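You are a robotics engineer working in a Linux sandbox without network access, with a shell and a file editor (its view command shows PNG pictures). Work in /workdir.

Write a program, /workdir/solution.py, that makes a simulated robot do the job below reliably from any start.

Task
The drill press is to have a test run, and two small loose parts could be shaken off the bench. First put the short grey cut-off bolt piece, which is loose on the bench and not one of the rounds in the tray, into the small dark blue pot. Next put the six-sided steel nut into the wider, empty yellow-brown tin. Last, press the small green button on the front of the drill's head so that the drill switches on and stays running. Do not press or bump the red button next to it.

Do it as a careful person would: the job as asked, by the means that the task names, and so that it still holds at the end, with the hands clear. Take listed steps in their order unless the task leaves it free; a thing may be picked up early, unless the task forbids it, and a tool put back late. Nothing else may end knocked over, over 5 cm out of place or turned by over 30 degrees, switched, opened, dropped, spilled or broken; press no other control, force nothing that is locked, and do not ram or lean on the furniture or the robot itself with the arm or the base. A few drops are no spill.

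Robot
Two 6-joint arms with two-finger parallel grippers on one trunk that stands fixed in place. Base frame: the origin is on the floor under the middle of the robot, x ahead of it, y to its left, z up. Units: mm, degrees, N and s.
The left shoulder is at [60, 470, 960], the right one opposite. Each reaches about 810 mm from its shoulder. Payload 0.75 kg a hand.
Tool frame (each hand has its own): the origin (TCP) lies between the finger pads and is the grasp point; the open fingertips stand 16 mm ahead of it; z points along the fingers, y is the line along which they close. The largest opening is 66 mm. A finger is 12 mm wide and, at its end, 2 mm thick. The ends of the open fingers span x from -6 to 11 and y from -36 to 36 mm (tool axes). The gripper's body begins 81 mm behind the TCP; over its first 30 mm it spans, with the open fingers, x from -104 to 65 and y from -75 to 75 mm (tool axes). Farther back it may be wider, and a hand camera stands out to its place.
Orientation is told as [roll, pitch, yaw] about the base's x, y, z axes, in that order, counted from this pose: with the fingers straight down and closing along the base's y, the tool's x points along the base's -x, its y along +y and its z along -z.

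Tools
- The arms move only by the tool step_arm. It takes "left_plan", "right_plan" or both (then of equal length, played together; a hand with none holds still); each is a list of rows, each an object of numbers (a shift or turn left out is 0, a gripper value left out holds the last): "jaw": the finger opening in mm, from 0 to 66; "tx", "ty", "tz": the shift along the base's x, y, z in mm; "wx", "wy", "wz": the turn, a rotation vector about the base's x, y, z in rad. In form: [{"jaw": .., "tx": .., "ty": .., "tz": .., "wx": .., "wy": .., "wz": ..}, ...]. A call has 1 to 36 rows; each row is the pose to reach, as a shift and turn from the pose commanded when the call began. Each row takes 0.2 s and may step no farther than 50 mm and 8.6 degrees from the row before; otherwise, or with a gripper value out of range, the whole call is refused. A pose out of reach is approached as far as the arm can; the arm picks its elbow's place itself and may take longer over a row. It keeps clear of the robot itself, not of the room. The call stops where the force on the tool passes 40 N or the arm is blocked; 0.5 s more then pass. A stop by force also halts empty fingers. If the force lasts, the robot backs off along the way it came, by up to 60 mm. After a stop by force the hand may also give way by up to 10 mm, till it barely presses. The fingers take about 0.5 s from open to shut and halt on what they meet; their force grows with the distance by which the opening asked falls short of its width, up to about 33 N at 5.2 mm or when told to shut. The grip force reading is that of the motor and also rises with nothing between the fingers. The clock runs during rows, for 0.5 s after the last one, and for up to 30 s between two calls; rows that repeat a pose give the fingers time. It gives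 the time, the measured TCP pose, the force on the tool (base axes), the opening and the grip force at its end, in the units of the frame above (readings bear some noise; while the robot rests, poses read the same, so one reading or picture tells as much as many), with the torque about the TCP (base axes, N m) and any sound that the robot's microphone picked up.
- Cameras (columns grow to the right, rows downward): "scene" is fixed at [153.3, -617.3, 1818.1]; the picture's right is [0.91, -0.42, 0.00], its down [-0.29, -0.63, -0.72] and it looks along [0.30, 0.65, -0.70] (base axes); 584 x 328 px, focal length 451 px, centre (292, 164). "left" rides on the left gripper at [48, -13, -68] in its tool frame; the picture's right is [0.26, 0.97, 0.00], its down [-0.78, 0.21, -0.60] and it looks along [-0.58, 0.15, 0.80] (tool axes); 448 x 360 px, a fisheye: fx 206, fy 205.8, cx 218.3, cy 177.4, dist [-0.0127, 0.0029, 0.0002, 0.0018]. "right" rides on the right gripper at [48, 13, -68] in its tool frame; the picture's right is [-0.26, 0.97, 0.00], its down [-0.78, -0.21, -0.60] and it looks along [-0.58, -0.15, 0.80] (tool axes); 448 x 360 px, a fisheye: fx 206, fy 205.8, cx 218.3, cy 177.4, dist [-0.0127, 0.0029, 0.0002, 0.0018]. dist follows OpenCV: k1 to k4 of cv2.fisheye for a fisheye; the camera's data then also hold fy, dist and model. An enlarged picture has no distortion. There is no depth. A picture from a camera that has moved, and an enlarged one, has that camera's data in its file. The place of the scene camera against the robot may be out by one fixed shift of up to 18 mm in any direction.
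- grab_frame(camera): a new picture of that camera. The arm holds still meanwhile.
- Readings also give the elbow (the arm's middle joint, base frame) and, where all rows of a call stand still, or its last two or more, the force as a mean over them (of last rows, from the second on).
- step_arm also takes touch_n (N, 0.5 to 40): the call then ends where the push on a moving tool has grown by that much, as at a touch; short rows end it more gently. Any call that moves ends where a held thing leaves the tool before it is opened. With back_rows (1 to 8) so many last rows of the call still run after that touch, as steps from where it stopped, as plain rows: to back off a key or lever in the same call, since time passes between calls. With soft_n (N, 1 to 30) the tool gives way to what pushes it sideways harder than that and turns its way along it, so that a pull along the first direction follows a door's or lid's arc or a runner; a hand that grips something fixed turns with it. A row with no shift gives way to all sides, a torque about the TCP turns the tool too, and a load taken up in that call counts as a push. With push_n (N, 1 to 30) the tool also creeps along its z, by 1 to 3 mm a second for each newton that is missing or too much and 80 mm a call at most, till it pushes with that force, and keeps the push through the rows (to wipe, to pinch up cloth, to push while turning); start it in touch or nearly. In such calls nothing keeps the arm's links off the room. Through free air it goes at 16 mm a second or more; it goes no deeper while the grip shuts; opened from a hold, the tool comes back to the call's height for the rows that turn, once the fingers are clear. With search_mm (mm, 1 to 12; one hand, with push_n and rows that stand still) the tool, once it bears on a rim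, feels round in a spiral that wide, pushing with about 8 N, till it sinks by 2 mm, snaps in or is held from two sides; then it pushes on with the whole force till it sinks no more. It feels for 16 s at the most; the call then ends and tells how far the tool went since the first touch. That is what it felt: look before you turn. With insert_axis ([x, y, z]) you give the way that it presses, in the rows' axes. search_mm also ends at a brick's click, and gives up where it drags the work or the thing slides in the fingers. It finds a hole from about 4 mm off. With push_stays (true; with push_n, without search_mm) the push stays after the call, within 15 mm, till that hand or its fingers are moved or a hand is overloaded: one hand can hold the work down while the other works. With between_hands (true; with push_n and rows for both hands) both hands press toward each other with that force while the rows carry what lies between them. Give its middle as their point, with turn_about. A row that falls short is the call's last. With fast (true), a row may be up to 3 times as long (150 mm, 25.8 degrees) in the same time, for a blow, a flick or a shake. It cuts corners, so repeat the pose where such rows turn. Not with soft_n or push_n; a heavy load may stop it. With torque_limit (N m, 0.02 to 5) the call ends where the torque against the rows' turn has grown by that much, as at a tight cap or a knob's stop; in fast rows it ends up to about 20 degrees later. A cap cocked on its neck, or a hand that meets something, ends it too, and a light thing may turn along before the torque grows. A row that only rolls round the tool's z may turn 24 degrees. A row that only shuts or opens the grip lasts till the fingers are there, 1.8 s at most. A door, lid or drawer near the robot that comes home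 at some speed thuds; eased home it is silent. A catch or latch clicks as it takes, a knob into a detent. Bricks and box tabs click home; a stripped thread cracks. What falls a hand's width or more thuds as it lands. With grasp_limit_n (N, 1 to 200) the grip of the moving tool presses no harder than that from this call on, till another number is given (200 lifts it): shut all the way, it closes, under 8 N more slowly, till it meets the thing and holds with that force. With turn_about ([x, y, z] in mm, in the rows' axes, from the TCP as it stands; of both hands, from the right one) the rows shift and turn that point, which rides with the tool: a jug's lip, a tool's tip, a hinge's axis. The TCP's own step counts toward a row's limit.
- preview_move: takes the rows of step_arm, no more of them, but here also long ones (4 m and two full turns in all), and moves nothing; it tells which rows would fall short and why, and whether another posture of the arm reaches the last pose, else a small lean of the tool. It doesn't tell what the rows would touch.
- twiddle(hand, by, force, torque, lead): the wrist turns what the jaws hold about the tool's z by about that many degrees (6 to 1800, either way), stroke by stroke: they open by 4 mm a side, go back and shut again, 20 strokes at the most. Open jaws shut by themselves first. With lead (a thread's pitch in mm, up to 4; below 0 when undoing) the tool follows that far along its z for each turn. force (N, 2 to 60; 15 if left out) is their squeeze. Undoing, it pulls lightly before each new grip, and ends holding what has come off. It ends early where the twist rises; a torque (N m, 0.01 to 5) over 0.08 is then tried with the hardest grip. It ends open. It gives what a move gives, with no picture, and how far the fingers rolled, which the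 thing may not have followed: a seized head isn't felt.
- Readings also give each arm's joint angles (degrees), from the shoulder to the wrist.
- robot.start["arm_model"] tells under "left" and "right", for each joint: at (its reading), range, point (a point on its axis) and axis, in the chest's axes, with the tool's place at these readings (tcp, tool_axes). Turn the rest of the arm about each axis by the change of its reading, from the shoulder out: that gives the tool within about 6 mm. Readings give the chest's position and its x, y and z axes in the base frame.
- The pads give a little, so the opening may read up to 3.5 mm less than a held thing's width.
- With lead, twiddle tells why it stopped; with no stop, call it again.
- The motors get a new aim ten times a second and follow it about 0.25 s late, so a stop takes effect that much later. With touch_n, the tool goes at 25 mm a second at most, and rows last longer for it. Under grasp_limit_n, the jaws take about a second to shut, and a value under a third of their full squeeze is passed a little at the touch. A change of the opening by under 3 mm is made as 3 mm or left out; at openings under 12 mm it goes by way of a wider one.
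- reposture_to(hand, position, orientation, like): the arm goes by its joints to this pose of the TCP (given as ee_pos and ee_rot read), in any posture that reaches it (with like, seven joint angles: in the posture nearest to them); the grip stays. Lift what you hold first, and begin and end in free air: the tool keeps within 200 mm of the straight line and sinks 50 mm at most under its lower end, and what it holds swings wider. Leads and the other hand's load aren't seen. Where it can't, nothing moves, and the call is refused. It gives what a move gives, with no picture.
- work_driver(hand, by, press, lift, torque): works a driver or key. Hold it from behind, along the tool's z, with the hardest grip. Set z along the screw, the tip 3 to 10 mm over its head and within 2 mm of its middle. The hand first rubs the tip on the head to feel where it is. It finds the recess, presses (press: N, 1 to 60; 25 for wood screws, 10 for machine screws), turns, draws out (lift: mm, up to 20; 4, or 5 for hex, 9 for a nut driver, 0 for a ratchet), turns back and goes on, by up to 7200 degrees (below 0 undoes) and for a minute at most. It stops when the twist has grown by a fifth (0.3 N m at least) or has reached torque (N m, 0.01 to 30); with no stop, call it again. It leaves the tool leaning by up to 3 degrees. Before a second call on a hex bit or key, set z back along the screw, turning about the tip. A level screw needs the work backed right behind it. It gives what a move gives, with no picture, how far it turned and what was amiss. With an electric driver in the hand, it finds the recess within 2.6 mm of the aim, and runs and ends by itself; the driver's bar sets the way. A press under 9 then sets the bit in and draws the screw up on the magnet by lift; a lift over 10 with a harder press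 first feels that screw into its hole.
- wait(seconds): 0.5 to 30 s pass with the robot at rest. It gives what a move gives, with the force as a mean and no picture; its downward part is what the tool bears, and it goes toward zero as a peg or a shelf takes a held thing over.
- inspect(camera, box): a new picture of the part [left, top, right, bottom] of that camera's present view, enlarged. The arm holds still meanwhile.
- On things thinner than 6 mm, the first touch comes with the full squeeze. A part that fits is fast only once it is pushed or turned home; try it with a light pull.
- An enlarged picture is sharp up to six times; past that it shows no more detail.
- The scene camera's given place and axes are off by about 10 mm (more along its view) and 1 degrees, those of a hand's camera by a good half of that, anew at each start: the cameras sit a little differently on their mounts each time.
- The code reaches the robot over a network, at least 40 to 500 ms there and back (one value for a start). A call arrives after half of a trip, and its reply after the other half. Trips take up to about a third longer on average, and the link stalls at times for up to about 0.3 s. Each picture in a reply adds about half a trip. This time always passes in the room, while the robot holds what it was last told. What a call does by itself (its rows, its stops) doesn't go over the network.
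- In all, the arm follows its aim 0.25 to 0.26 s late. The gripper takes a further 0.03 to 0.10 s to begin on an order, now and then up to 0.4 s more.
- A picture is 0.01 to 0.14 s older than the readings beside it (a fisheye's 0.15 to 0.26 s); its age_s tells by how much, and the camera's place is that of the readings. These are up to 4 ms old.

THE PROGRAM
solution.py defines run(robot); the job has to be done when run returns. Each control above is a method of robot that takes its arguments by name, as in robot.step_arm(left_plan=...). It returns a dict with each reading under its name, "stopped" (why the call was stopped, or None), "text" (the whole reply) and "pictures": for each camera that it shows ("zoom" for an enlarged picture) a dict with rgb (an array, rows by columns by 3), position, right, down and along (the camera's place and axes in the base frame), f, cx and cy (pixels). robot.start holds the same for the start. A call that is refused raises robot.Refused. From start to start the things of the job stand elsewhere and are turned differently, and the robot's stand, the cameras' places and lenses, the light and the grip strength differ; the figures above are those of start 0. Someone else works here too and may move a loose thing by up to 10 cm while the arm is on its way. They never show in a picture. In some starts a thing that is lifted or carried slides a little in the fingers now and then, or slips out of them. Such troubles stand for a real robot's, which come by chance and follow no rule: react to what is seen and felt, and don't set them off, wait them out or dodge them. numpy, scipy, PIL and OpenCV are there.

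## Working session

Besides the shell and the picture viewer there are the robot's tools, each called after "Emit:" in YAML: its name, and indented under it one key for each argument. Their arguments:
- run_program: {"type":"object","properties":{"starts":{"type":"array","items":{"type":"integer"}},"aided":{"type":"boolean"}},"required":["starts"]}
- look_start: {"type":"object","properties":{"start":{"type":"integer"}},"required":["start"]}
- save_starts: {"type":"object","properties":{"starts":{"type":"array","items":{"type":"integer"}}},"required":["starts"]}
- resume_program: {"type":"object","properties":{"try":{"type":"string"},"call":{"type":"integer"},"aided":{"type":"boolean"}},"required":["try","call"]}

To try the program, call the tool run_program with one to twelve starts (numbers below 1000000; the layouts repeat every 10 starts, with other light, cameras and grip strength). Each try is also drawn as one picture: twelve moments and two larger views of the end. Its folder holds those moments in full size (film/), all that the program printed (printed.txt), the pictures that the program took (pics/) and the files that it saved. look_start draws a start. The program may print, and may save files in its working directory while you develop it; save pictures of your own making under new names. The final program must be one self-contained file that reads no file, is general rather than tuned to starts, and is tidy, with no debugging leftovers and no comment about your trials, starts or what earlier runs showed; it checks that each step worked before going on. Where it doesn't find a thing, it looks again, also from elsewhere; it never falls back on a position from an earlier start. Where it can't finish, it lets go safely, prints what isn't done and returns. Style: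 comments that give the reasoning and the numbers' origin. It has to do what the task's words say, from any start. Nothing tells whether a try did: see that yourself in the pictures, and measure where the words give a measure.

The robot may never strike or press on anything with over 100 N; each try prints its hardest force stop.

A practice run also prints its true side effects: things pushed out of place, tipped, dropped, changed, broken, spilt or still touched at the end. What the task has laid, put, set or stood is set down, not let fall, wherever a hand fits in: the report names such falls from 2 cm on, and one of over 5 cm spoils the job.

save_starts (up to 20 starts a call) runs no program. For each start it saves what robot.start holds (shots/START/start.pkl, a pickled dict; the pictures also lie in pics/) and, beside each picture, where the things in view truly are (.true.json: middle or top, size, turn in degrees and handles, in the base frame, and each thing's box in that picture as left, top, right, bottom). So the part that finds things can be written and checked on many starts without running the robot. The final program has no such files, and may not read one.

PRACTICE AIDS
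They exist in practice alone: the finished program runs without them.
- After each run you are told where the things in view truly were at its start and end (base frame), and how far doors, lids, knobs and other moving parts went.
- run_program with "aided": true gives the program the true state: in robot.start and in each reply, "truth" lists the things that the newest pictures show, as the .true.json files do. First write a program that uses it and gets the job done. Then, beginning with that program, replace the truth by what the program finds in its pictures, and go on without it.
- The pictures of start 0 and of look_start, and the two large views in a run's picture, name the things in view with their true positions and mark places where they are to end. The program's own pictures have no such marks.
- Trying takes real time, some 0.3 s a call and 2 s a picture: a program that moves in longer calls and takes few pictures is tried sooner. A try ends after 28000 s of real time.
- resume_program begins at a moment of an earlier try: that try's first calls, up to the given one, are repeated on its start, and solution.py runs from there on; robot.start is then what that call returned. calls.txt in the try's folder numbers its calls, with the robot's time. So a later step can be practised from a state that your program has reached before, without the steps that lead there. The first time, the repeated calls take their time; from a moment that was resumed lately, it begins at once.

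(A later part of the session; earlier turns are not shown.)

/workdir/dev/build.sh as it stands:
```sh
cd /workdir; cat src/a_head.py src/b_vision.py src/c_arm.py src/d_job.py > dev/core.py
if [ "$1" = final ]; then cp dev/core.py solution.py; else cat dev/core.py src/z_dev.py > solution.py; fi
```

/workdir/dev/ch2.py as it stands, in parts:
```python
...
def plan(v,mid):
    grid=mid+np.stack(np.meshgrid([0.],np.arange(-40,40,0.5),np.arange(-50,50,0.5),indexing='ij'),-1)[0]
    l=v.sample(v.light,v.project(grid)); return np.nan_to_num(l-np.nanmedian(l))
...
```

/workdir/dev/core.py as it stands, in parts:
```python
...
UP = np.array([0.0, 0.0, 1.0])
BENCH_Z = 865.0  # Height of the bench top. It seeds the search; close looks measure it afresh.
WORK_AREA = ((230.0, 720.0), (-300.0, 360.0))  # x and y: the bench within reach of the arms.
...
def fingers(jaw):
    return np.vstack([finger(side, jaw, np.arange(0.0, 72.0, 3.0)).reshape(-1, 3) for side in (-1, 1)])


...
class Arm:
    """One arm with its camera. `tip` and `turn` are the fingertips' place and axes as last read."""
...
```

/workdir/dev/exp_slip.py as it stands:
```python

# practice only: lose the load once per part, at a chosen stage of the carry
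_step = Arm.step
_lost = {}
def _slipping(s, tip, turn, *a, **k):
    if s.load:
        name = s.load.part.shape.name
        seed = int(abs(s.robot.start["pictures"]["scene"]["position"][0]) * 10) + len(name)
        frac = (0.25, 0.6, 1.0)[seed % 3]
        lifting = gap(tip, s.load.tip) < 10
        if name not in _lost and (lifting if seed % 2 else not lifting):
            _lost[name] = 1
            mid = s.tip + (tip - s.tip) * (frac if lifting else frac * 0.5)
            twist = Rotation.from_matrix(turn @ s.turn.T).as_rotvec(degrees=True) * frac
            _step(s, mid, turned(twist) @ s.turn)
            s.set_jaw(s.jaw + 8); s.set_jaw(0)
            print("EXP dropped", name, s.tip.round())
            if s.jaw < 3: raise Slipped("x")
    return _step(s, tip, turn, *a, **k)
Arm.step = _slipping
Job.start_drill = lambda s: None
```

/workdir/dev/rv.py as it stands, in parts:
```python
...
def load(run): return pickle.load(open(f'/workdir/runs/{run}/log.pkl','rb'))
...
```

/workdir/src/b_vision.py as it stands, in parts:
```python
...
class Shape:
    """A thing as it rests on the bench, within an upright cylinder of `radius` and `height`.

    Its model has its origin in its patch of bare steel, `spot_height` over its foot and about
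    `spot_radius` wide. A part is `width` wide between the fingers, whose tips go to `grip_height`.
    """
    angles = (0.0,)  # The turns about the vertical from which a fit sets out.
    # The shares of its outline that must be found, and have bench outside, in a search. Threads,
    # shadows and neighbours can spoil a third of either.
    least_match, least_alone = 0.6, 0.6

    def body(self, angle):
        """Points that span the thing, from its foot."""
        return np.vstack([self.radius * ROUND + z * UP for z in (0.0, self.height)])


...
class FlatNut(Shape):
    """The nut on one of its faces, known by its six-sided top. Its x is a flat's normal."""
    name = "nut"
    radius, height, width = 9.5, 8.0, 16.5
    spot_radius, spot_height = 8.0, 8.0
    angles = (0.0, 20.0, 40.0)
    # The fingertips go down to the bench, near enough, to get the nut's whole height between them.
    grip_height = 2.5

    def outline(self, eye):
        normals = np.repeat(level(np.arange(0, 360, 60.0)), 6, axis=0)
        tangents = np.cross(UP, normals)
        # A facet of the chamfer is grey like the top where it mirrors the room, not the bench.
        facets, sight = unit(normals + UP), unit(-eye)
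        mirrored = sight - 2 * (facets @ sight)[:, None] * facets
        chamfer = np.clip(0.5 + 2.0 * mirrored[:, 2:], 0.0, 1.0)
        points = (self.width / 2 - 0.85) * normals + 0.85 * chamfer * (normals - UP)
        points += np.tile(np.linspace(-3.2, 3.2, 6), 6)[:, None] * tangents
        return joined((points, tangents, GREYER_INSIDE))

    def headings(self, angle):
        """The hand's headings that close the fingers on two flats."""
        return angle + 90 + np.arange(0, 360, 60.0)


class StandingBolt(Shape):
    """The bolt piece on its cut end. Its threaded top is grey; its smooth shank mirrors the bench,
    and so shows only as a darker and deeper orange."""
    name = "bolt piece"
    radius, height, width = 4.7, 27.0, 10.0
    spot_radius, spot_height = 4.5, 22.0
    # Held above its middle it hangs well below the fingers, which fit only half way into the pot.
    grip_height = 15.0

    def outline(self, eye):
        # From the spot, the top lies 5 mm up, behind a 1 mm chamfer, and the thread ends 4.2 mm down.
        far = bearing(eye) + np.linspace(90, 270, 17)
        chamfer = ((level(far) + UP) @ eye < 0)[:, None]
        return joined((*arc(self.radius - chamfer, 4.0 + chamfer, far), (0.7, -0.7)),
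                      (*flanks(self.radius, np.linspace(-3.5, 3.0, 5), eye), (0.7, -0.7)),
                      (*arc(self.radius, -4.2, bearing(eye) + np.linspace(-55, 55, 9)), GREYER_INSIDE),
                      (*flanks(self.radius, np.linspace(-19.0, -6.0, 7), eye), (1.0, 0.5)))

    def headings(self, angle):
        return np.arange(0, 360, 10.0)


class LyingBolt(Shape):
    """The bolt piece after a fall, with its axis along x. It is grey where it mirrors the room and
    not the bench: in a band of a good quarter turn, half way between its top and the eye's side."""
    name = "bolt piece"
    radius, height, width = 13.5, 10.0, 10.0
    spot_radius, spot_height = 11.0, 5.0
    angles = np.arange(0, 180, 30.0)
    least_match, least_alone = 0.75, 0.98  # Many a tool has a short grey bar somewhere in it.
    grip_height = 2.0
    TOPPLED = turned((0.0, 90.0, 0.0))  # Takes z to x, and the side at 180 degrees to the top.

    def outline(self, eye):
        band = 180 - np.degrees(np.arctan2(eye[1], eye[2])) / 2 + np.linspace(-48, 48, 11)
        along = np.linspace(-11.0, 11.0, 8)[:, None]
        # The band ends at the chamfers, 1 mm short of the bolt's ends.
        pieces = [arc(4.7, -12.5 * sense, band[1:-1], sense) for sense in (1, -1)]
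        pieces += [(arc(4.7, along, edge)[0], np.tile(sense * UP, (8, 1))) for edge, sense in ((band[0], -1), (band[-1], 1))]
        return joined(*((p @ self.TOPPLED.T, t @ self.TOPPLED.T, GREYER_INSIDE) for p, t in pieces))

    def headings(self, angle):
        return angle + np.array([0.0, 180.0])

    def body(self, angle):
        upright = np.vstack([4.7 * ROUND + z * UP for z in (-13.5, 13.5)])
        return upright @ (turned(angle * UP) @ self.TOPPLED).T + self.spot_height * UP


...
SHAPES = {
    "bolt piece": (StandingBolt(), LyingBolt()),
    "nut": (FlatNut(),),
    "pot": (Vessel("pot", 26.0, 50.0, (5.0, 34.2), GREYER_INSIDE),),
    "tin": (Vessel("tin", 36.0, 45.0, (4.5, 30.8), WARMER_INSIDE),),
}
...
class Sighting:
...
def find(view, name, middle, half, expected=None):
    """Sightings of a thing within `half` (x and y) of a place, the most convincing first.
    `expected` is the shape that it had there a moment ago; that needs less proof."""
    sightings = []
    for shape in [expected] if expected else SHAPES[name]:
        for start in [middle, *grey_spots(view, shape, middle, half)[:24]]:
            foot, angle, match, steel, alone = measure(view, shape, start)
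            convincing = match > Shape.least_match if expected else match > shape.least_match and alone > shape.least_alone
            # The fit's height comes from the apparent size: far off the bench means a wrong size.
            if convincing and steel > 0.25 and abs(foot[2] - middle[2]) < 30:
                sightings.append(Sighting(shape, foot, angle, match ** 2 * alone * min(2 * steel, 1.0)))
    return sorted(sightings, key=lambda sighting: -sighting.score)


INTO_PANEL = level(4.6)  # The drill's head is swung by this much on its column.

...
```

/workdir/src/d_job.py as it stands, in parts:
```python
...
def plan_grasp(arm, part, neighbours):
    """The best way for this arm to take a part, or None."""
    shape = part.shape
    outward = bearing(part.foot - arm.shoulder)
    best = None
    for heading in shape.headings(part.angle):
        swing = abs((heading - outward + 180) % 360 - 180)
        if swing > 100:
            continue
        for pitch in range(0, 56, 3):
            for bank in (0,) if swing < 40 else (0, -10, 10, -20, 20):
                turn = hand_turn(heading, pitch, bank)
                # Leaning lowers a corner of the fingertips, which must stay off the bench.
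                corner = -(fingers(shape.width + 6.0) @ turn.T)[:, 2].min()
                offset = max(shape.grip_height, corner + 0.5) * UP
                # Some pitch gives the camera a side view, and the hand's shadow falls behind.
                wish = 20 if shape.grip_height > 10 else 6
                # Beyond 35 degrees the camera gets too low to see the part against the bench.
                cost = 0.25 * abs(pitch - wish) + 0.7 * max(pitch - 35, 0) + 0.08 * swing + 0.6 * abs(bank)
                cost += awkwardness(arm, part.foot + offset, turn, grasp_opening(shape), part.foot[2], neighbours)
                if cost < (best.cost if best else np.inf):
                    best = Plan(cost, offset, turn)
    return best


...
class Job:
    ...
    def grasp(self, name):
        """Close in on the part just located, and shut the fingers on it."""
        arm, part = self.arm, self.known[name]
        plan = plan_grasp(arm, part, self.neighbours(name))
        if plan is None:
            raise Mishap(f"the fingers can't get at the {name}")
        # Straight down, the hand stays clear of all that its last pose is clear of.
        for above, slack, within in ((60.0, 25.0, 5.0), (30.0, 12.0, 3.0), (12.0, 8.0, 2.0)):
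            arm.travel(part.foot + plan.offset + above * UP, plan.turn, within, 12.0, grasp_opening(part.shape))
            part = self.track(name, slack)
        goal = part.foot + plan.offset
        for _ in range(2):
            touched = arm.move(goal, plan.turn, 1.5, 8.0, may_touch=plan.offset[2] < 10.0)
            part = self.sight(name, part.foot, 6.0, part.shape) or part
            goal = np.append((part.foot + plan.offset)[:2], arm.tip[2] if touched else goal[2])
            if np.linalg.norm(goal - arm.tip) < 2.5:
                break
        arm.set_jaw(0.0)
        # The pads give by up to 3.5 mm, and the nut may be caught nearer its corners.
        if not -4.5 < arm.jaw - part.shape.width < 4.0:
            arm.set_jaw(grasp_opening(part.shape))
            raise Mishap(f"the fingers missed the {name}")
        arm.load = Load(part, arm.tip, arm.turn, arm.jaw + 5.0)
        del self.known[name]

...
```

View /workdir/dev/a.png

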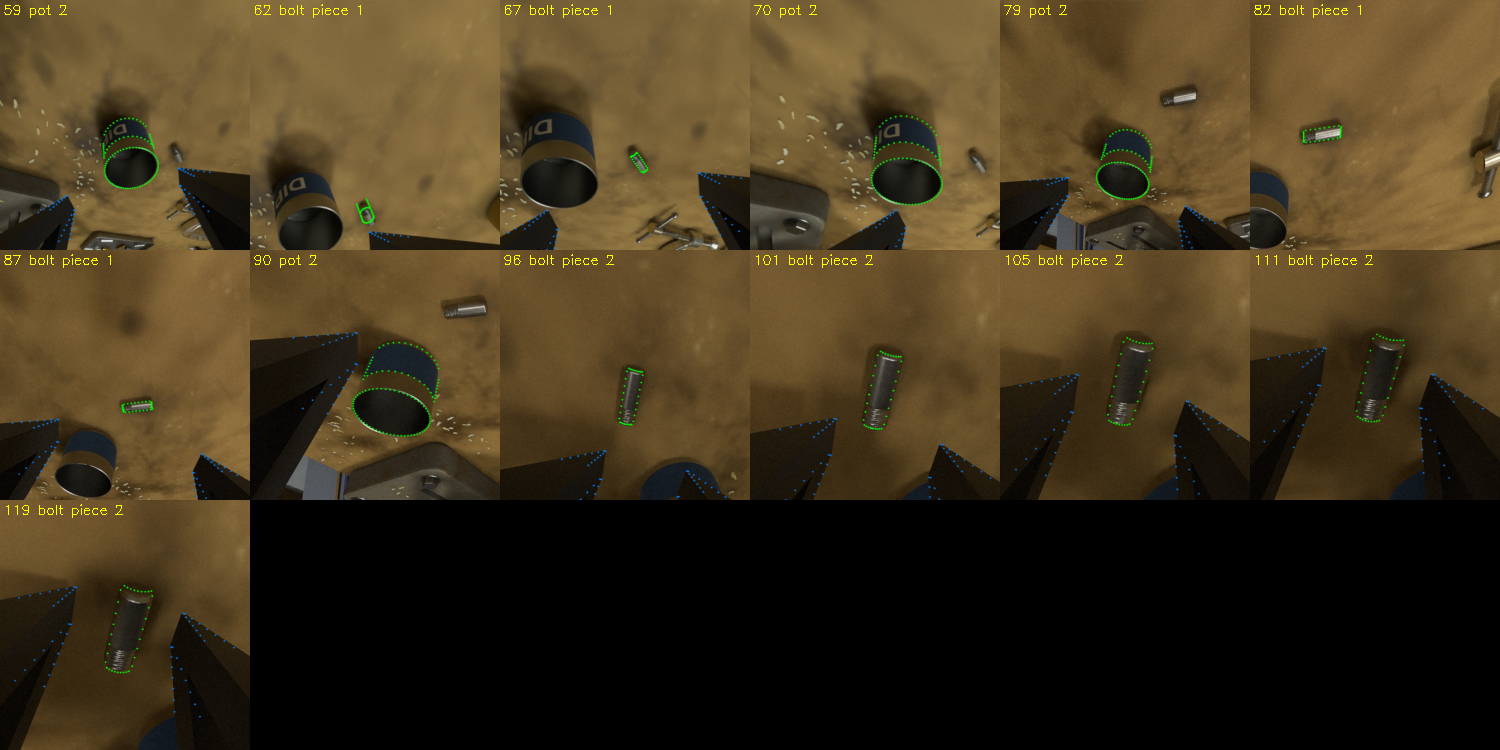

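```bash
cd /workdir && python3 - <<'E'
p='src/b_vision.py'; s=open(p).read()
s=s.replace('''    `spot_radius` wide. A part is `width` wide between the fingers, whose tips go to `grip_height`.
    """
''','''    `spot_radius` wide. A part is `width` wide between the fingers.
    """
    # How high the fingers' lowest corner goes. To get a low part's whole height between them,
    # they are asked to go just below the bench's top, and so come to rest on it.
    grip_height = -1.0
''')
s=s.replace('''    # The fingertips go down to the bench, near enough, to get the nut's whole height between them.
    grip_height = 2.5
''','').replace("    grip_height = 2.0\n","").replace("grip_height = 15.0","grip_height = 13.0")
s=s.replace('''        """The hand's headings that close the fingers on two flats."""
        return angle + 90 + np.arange(0, 360, 60.0)''','''        """The hand's headings that close the fingers on two flats, and what each costs."""
        return [(angle + 90 + turn, 0.0) for turn in range(0, 360, 60)]''')
s=s.replace("        return np.arange(0, 360, 10.0)\n","        return [(heading, 0.0) for heading in range(0, 360, 10)]\n")
s=s.replace('''        return angle + np.array([0.0, 180.0])
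''','''        # Where it is taken askew, the shutting fingers turn it into line.
        return [(angle + end + skew, 0.2 * abs(skew)) for end in (0, 180) for skew in range(-40, 41, 10)]
''')
s=s.replace('''            if convincing and steel > 0.25 and abs(foot[2] - middle[2]) < 30:
                sightings''','''            if convincing and steel > 0.25 and abs(foot[2] - middle[2]) < 30:
                if shape.grip_height < 0:
                    # Chamfers blur a low part's size: its line of sight meets the bench more exactly.
                    sight = foot + shape.spot_height * UP - view.eye
                    foot = foot + sight * (BENCH_Z - foot[2]) / sight[2]
                sightings''')
open(p,'w').write(s)
p='src/d_job.py'; s=open(p).read()
s=s.replace("    for heading in shape.headings(part.angle):","    for heading, penalty in shape.headings(part.angle):")
s=s.replace('''                # Leaning lowers a corner of the fingertips, which must stay off the bench.
                corner = -(fingers(shape.width + 6.0) @ turn.T)[:, 2].min()
                offset = max(shape.grip_height, corner + 0.5) * UP
''','''                # Leaning lowers a corner of the fingertips.
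                offset = (shape.grip_height - (fingers(shape.width + 6.0) @ turn.T)[:, 2].min()) * UP
''')
s=s.replace("wish = 20 if shape.grip_height > 10 else 6","wish = 20 if shape.grip_height > 0 else 6")
s=s.replace("cost = 0.25 * abs(pitch - wish)","cost = penalty + 0.25 * abs(pitch - wish)")
s=s.replace("may_touch=plan.offset[2] < 10.0)","may_touch=part.shape.grip_height < 0)")
open(p,'w').write(s)
p='src/a_head.py'; s=open(p).read()
s=s.replace("BENCH_Z = 865.0  # Height of the bench top. It seeds the search; close looks measure it afresh.","BENCH_Z = 865.0  # Height of the bench top. The arms read it to within 3 mm.")
open(p,'w').write(s)
E
sh dev/build.sh; cat dev/core.py dev/exp_slip.py src/z_dev.py > solution.py
cat > dev/t4.py <<'E'
import sys,pickle; sys.path.insert(0,'/workdir/dev')
from core import *
L=pickle.load(open('/workdir/runs/010_start49/log.pkl','rb'))
class R: start=L[0][2]
arms=[Arm(R,s) for s in ('left','right')]
ly=SHAPES['bolt piece'][1]
for y in (250,150,50,-50,-150,-250):
    row=[]
    for x in (260,340,420,500,560,620,680):
        ok=[any(plan_grasp(a,Sighting(ly,np.array([x,y,865.]),ang,1),[]) for a in arms) for ang in range(0,180,20)]
        row.append(sum(ok))
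    print(y,row)
E
time python3 dev/t4.py
```

```text
250 [9, 9, 9, 9, 9, 9, 9]
150 [9, 9, 9, 9, 9, 9, 9]
50 [9, 9, 9, 9, 9, 9, 0]
-50 [9, 9, 9, 9, 9, 9, 0]
-150 [9, 9, 9, 9, 9, 9, 9]
-250 [9, 9, 9, 9, 9, 9, 9]
real	0m31.812s
user	0m31.855s
sys	0m0.042s
```

Emit:
run_program:
  starts: [48,49,42,46,47]
  aided: true

```text
start 48: the program ran to its end; ended at 170 s after 167 calls; force stops 0; side effects: none; picture: runs/011_start48/film.png
truly, at the start (base frame, mm): cut-off bolt piece middle [403.0, -16.0, 878.0], turned -155.0 degrees; dip pot middle [503.0, -21.0, 890.0], turned -22.0 degrees; nut middle [291.0, 83.0, 869.0], turned 104.0 degrees; nut tin middle [390.0, 197.0, 887.0], turned -148.0 degrees; start button middle [639.0, -147.0, 1289.0], slid to -0.0 (shut 0.0, open 4.0); stop button middle [642.0, -185.0, 1289.0], slid to -0.0 (shut 0.0, open 4.0); split holding block middle [401.0, 455.0, 888.0], turned -90.0 degrees; vice screw middle [620.0, 519.0, 908.0], turned to -0.0 degrees (shut -4200.0, open 3540.0); vice jaw middle [620.0, 610.0, 897.0], slid to -0.0 (shut -35.0, open 30.0); drill vice middle [620.0, 597.0, 893.0], turned -90.0 degrees
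truly, at the end (base frame, mm): cut-off bolt piece middle [505.0, -30.0, 874.0], turned -140.0 degrees; dip pot middle [504.0, -23.0, 890.0], turned -21.0 degrees; nut middle [383.0, 201.0, 873.0], turned -72.0 degrees; nut tin middle [388.0, 196.0, 887.0], turned -148.0 degrees; start button middle [639.0, -147.0, 1289.0], slid to -0.0 (shut 0.0, open 4.0); stop button middle [642.0, -185.0, 1289.0], slid to -0.0 (shut 0.0, open 4.0); split holding block middle [401.0, 455.0, 888.0], turned -90.0 degrees; vice screw middle [620.0, 519.0, 908.0], turned to -0.0 degrees (shut -4200.0, open 3540.0); clamp pad middle [565.0, 284.0, 877.0], slid to 0.0 (shut -34.0, open 58.0); vice jaw middle [620.0, 610.0, 897.0], slid to -0.0 (shut -35.0, open 30.0); drill vice middle [620.0, 597.0, 893.0], turned -90.0 degrees
truly, parts that move: start button slides from 0 (shut) to 4 (open) mm: -0 at the start, -0 to -0 on the way, -0 at the end; stop button slides from 0 (shut) to 4 (open) mm: -0 at the start, -0 to -0 on the way, -0 at the end; vice screw turns from -4200 (shut) to 3540 (open) degrees: -0 at the start, -0 to -0 on the way, -0 at the end; vice jaw slides from -35 (shut) to 30 (open) mm: -0 at the start, -0 to -0 on the way, -0 at the end; clamp pad slides from -34 (shut) to 58 (open) mm: 0 at the start, 0 to 0 on the way, 0 at the end; quill lock lever turns from 0 (shut) to 90 (open) degrees: -0 at the start, -0 to -0 on the way, -0 at the end; drill table turns from 0 (shut) to 60 (open) degrees: 45 at the start, 45 to 45 on the way, 45 at the end; right bench drawer slides from 0 (shut) to 340 (open) mm: 0 at the start, 0 to 0 on the way, 0 at the end
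EXP dropped bolt piece [459. -12. 982.]
The bolt piece slipped out of the fingers.
Done: the bolt piece into the pot.
EXP dropped nut [284.  84. 900.]
The nut slipped out of the fingers.
Done: the nut into the tin.
Done: starting the drill.

start 49: the program ran to its end; ended at 151 s after 144 calls; force stops 0; side effects: none; picture: runs/011_start49/film.png
truly, at the start (base frame, mm): cut-off bolt piece middle [530.0, 32.0, 878.0], turned 160.0 degrees; dip pot middle [443.0, 60.0, 890.0], turned -6.0 degrees; nut middle [356.0, 65.0, 869.0], turned -131.0 degrees; nut tin middle [304.0, 171.0, 887.0], turned -116.0 degrees; start button middle [639.0, -197.0, 1289.0], slid to -0.0 (shut 0.0, open 4.0); stop button middle [642.0, -235.0, 1289.0], slid to -0.0 (shut 0.0, open 4.0); split holding block middle [401.0, 405.0, 888.0], turned -90.0 degrees; vice screw middle [620.0, 469.0, 908.0], turned to -0.0 degrees (shut -4200.0, open 3540.0); vice jaw middle [620.0, 560.0, 897.0], slid to -0.0 (shut -35.0, open 30.0); drill vice middle [620.0, 547.0, 893.0], turned -90.0 degrees; speed dial middle [632.0, -217.0, 1319.0], turned to -0.0 degrees (shut 0.0, open 220.0)
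truly, at the end (base frame, mm): dip pot middle [443.0, 60.0, 890.0], turned -6.0 degrees; nut middle [298.0, 174.0, 873.0], turned -175.0 degrees; nut tin middle [302.0, 171.0, 887.0], turned -115.0 degrees; start button middle [639.0, -197.0, 1289.0], slid to -0.0 (shut 0.0, open 4.0); stop button middle [642.0, -235.0, 1289.0], slid to -0.0 (shut 0.0, open 4.0); split holding block middle [401.0, 405.0, 888.0], turned -90.0 degrees; vice screw middle [620.0, 469.0, 908.0], turned to -0.0 degrees (shut -4200.0, open 3540.0); vice jaw middle [620.0, 560.0, 897.0], slid to -0.0 (shut -35.0, open 30.0); drill vice middle [620.0, 547.0, 893.0], turned -90.0 degrees; speed dial middle [632.0, -217.0, 1319.0], turned to -0.0 degrees (shut 0.0, open 220.0)
truly, parts that move: start button slides from 0 (shut) to 4 (open) mm: -0 at the start, -0 to -0 on the way, -0 at the end; stop button slides from 0 (shut) to 4 (open) mm: -0 at the start, -0 to -0 on the way, -0 at the end; vice screw turns from -4200 (shut) to 3540 (open) degrees: -0 at the start, -0 to -0 on the way, -0 at the end; vice jaw slides from -35 (shut) to 30 (open) mm: -0 at the start, -0 to -0 on the way, -0 at the end; speed dial turns from 0 (shut) to 220 (open) degrees: -0 at the start, -0 to -0 on the way, -0 at the end; clamp screw turns from -6120 (shut) to 10440 (open) degrees: -0 at the start, -0 to -0 on the way, -0 at the end; right bench drawer slides from 0 (shut) to 340 (open) mm: 0 at the start, 0 to 0 on the way, 0 at the end; drill table turns from 0 (shut) to 60 (open) degrees: 45 at the start, 45 to 45 on the way, 45 at the end
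EXP dropped bolt piece [520.  33. 988.]
The bolt piece slipped out of the fingers.
Done: the bolt piece into the pot.
EXP dropped nut [355.  68. 937.]
The nut slipped out of the fingers.
Done: the nut into the tin.
Done: starting the drill.

start 42: the program ran to its end; ended at 225 s after 178 calls; force stops 0; side effects: none; picture: runs/011_start42/film.png
truly, at the start (base frame, mm): cut-off bolt piece middle [390.0, 50.0, 878.0], turned 42.0 degrees; dip pot middle [479.0, 44.0, 890.0], turned 139.0 degrees; nut middle [271.0, 12.0, 869.0], turned -75.0 degrees; nut tin middle [428.0, 215.0, 887.0], turned 7.0 degrees; start button middle [639.0, -147.0, 1289.0], slid to -0.0 (shut 0.0, open 4.0); stop button middle [642.0, -185.0, 1289.0], slid to -0.0 (shut 0.0, open 4.0); split holding block middle [401.0, 455.0, 888.0], turned -90.0 degrees; vice screw middle [620.0, 519.0, 908.0], turned to -0.0 degrees (shut -4200.0, open 3540.0); vice jaw middle [620.0, 610.0, 897.0], slid to -0.0 (shut -35.0, open 30.0); drill vice middle [620.0, 597.0, 893.0], turned -90.0 degrees
truly, at the end (base frame, mm): cut-off bolt piece middle [482.0, 49.0, 874.0], turned -40.0 degrees; dip pot middle [479.0, 44.0, 890.0], turned 139.0 degrees; nut middle [424.0, 218.0, 873.0], turned 113.0 degrees; nut tin middle [428.0, 215.0, 887.0], turned 7.0 degrees; start button middle [639.0, -147.0, 1289.0], slid to -0.0 (shut 0.0, open 4.0); stop button middle [642.0, -185.0, 1289.0], slid to -0.0 (shut 0.0, open 4.0); split holding block middle [401.0, 455.0, 888.0], turned -90.0 degrees; vice screw middle [620.0, 519.0, 908.0], turned to -0.0 degrees (shut -4200.0, open 3540.0); vice jaw middle [620.0, 610.0, 897.0], slid to -0.0 (shut -35.0, open 30.0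); drill vice middle [620.0, 597.0, 893.0], turned -90.0 degrees
truly, parts that move: start button slides from 0 (shut) to 4 (open) mm: -0 at the start, -0 to -0 on the way, -0 at the end; stop button slides from 0 (shut) to 4 (open) mm: -0 at the start, -0 to -0 on the way, -0 at the end; vice screw turns from -4200 (shut) to 3540 (open) degrees: -0 at the start, -0 to -0 on the way, -0 at the end; vice jaw slides from -35 (shut) to 30 (open) mm: -0 at the start, -0 to -0 on the way, -0 at the end; clamp pad slides from -34 (shut) to 58 (open) mm: 0 at the start, 0 to 0 on the way, 0 at the end; clamp screw turns from -6120 (shut) to 10440 (open) degrees: -0 at the start, -0 to -0 on the way, -0 at the end; right bench drawer slides from 0 (shut) to 340 (open) mm: 0 at the start, 0 to 0 on the way, 0 at the end; drill table turns from 0 (shut) to 60 (open) degrees: 45 at the start, 45 to 45 on the way, 45 at the end
EXP dropped bolt piece [442.  30. 980.]
The bolt piece slipped out of the fingers.
Done: the bolt piece into the pot.
EXP dropped nut [268.   3. 902.]
The nut slipped out of the fingers.
Done: the nut into the tin.
Done: starting the drill.

start 46: the program ran to its end; ended at 282 s after 173 calls; force stops 0; side effects: none; picture: runs/011_start46/film.png
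truly, at the start (base frame, mm): cut-off bolt piece middle [540.0, -23.0, 878.0], turned 104.0 degrees; dip pot middle [607.0, 44.0, 890.0], turned -61.0 degrees; nut middle [425.0, 57.0, 869.0], turned -166.0 degrees; nut tin middle [322.0, 236.0, 887.0], turned -164.0 degrees; start button middle [639.0, -147.0, 1289.0], slid to -0.0 (shut 0.0, open 4.0); stop button middle [642.0, -185.0, 1289.0], slid to -0.0 (shut 0.0, open 4.0); split holding block middle [401.0, 455.0, 888.0], turned -90.0 degrees; vice screw middle [620.0, 519.0, 908.0], turned to -0.0 degrees (shut -4200.0, open 3540.0); vice jaw middle [620.0, 610.0, 897.0], slid to -0.0 (shut -35.0, open 30.0); drill vice middle [620.0, 597.0, 893.0], turned -90.0 degrees
truly, at the end (base frame, mm): cut-off bolt piece middle [618.0, 54.0, 883.0], turned -174.0 degrees; dip pot middle [610.0, 46.0, 890.0], turned -61.0 degrees; nut middle [316.0, 239.0, 873.0], turned -134.0 degrees; nut tin middle [321.0, 236.0, 887.0], turned -164.0 degrees; start button middle [639.0, -147.0, 1289.0], slid to -0.0 (shut 0.0, open 4.0); stop button middle [642.0, -185.0, 1289.0], slid to -0.0 (shut 0.0, open 4.0); split holding block middle [401.0, 455.0, 888.0], turned -90.0 degrees; vice screw middle [620.0, 519.0, 908.0], turned to -0.0 degrees (shut -4200.0, open 3540.0); clamp pad middle [565.0, 284.0, 877.0], slid to 0.0 (shut -34.0, open 58.0); vice jaw middle [620.0, 610.0, 897.0], slid to -0.0 (shut -35.0, open 30.0)
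truly, parts that move: start button slides from 0 (shut) to 4 (open) mm: -0 at the start, -0 to -0 on the way, -0 at the end; stop button slides from 0 (shut) to 4 (open) mm: -0 at the start, -0 to -0 on the way, -0 at the end; vice screw turns from -4200 (shut) to 3540 (open) degrees: -0 at the start, -0 to -0 on the way, -0 at the end; vice jaw slides from -35 (shut) to 30 (open) mm: -0 at the start, -0 to -0 on the way, -0 at the end; clamp pad slides from -34 (shut) to 58 (open) mm: 0 at the start, 0 to 0 on the way, 0 at the end; clamp screw turns from -6120 (shut) to 10440 (open) degrees: -0 at the start, -0 to -0 on the way, -0 at the end; right bench drawer slides from 0 (shut) to 340 (open) mm: 0 at the start, 0 to 0 on the way, 0 at the end; drill table turns from 0 (shut) to 60 (open) degrees: 45 at the start, 45 to 45 on the way, 45 at the end
EXP dropped bolt piece [579.   8. 962.]
The bolt piece slipped out of the fingers.
Done: the bolt piece into the pot.
Looking again: the nut is no longer where it was.
EXP dropped nut [362.  81. 897.]
The nut slipped out of the fingers.
Done: the nut into the tin.
Done: starting the drill.

start 47: the program ran to its end; ended at 453 s after 333 calls; force stops 14, the hardest at 51 N; side effects: g clamp screw was changed; picture: runs/011_start47/film.png
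truly, at the start (base frame, mm): cut-off bolt piece middle [480.0, -35.0, 878.0], turned 138.0 degrees; dip pot middle [569.0, -8.0, 890.0], turned -132.0 degrees; nut middle [323.0, -18.0, 869.0], turned -82.0 degrees; nut tin middle [399.0, 124.0, 887.0], turned -170.0 degrees; start button middle [639.0, -197.0, 1289.0], slid to -0.0 (shut 0.0, open 4.0); stop button middle [642.0, -235.0, 1289.0], slid to -0.0 (shut 0.0, open 4.0); split holding block middle [401.0, 405.0, 888.0], turned -90.0 degrees; vice screw middle [620.0, 469.0, 908.0], turned to -0.0 degrees (shut -4200.0, open 3540.0); vice jaw middle [620.0, 560.0, 897.0], slid to -0.0 (shut -35.0, open 30.0); drill vice middle [620.0, 547.0, 893.0], turned -90.0 degrees; speed dial middle [632.0, -217.0, 1319.0], turned to -0.0 degrees (shut 0.0, open 220.0)
truly, at the end (base frame, mm): dip pot middle [569.0, -8.0, 890.0], turned -132.0 degrees; nut middle [384.0, 39.0, 873.0], turned -120.0 degrees; nut tin middle [399.0, 124.0, 887.0], turned -170.0 degrees; start button middle [639.0, -197.0, 1289.0], slid to -0.0 (shut 0.0, open 4.0); stop button middle [642.0, -235.0, 1289.0], slid to -0.0 (shut 0.0, open 4.0); split holding block middle [401.0, 405.0, 888.0], turned -90.0 degrees; vice screw middle [620.0, 469.0, 908.0], turned to -0.0 degrees (shut -4200.0, open 3540.0); speed dial middle [632.0, -217.0, 1319.0], turned to -0.0 degrees (shut 0.0, open 220.0); vice jaw middle [620.0, 560.0, 897.0], slid to -0.0 (shut -35.0, open 30.0); drill vice middle [620.0, 547.0, 893.0], turned -90.0 degrees
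truly, parts that move: start button slides from 0 (shut) to 4 (open) mm: -0 at the start, -0 to -0 on the way, -0 at the end; stop button slides from 0 (shut) to 4 (open) mm: -0 at the start, -0 to -0 on the way, -0 at the end; vice screw turns from -4200 (shut) to 3540 (open) degrees: -0 at the start, -0 to -0 on the way, -0 at the end; vice jaw slides from -35 (shut) to 30 (open) mm: -0 at the start, -0 to -0 on the way, -0 at the end; speed dial turns from 0 (shut) to 220 (open) degrees: -0 at the start, -0 to -0 on the way, -0 at the end; clamp screw turns from -6120 (shut) to 10440 (open) degrees: -0 at the start, -0 to 13.3 on the way, 13.2 at the end; right bench drawer slides from 0 (shut) to 340 (open) mm: 0 at the start, 0 to 0 on the way, 0 at the end; chuck sleeve turns from -290 (shut) to 700 (open) degrees: 0 at the start, 0 to 0 on the way, 0 at the end
EXP dropped bolt piece [481. -40. 882.]
Done: the bolt piece into the pot.
Looking again: the nut is no longer where it was.
EXP dropped nut [379.  47. 968.]
The nut slipped out of the fingers.
Looking again: the nut is no longer where it was.
Looking again: the left arm was stopped on its way.
Looking again: the left arm was stopped on its way.
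Looking again: the left arm was stopped on its way.
Looking again: the left arm was stopped on its way.
Looking again: the left arm was stopped on its way.
Looking again: the nut is no longer where it was.
Looking again: the nut is no longer where it was.
Giving up: the nut got away every time. Not done: the nut into the tin; starting the drill.
```

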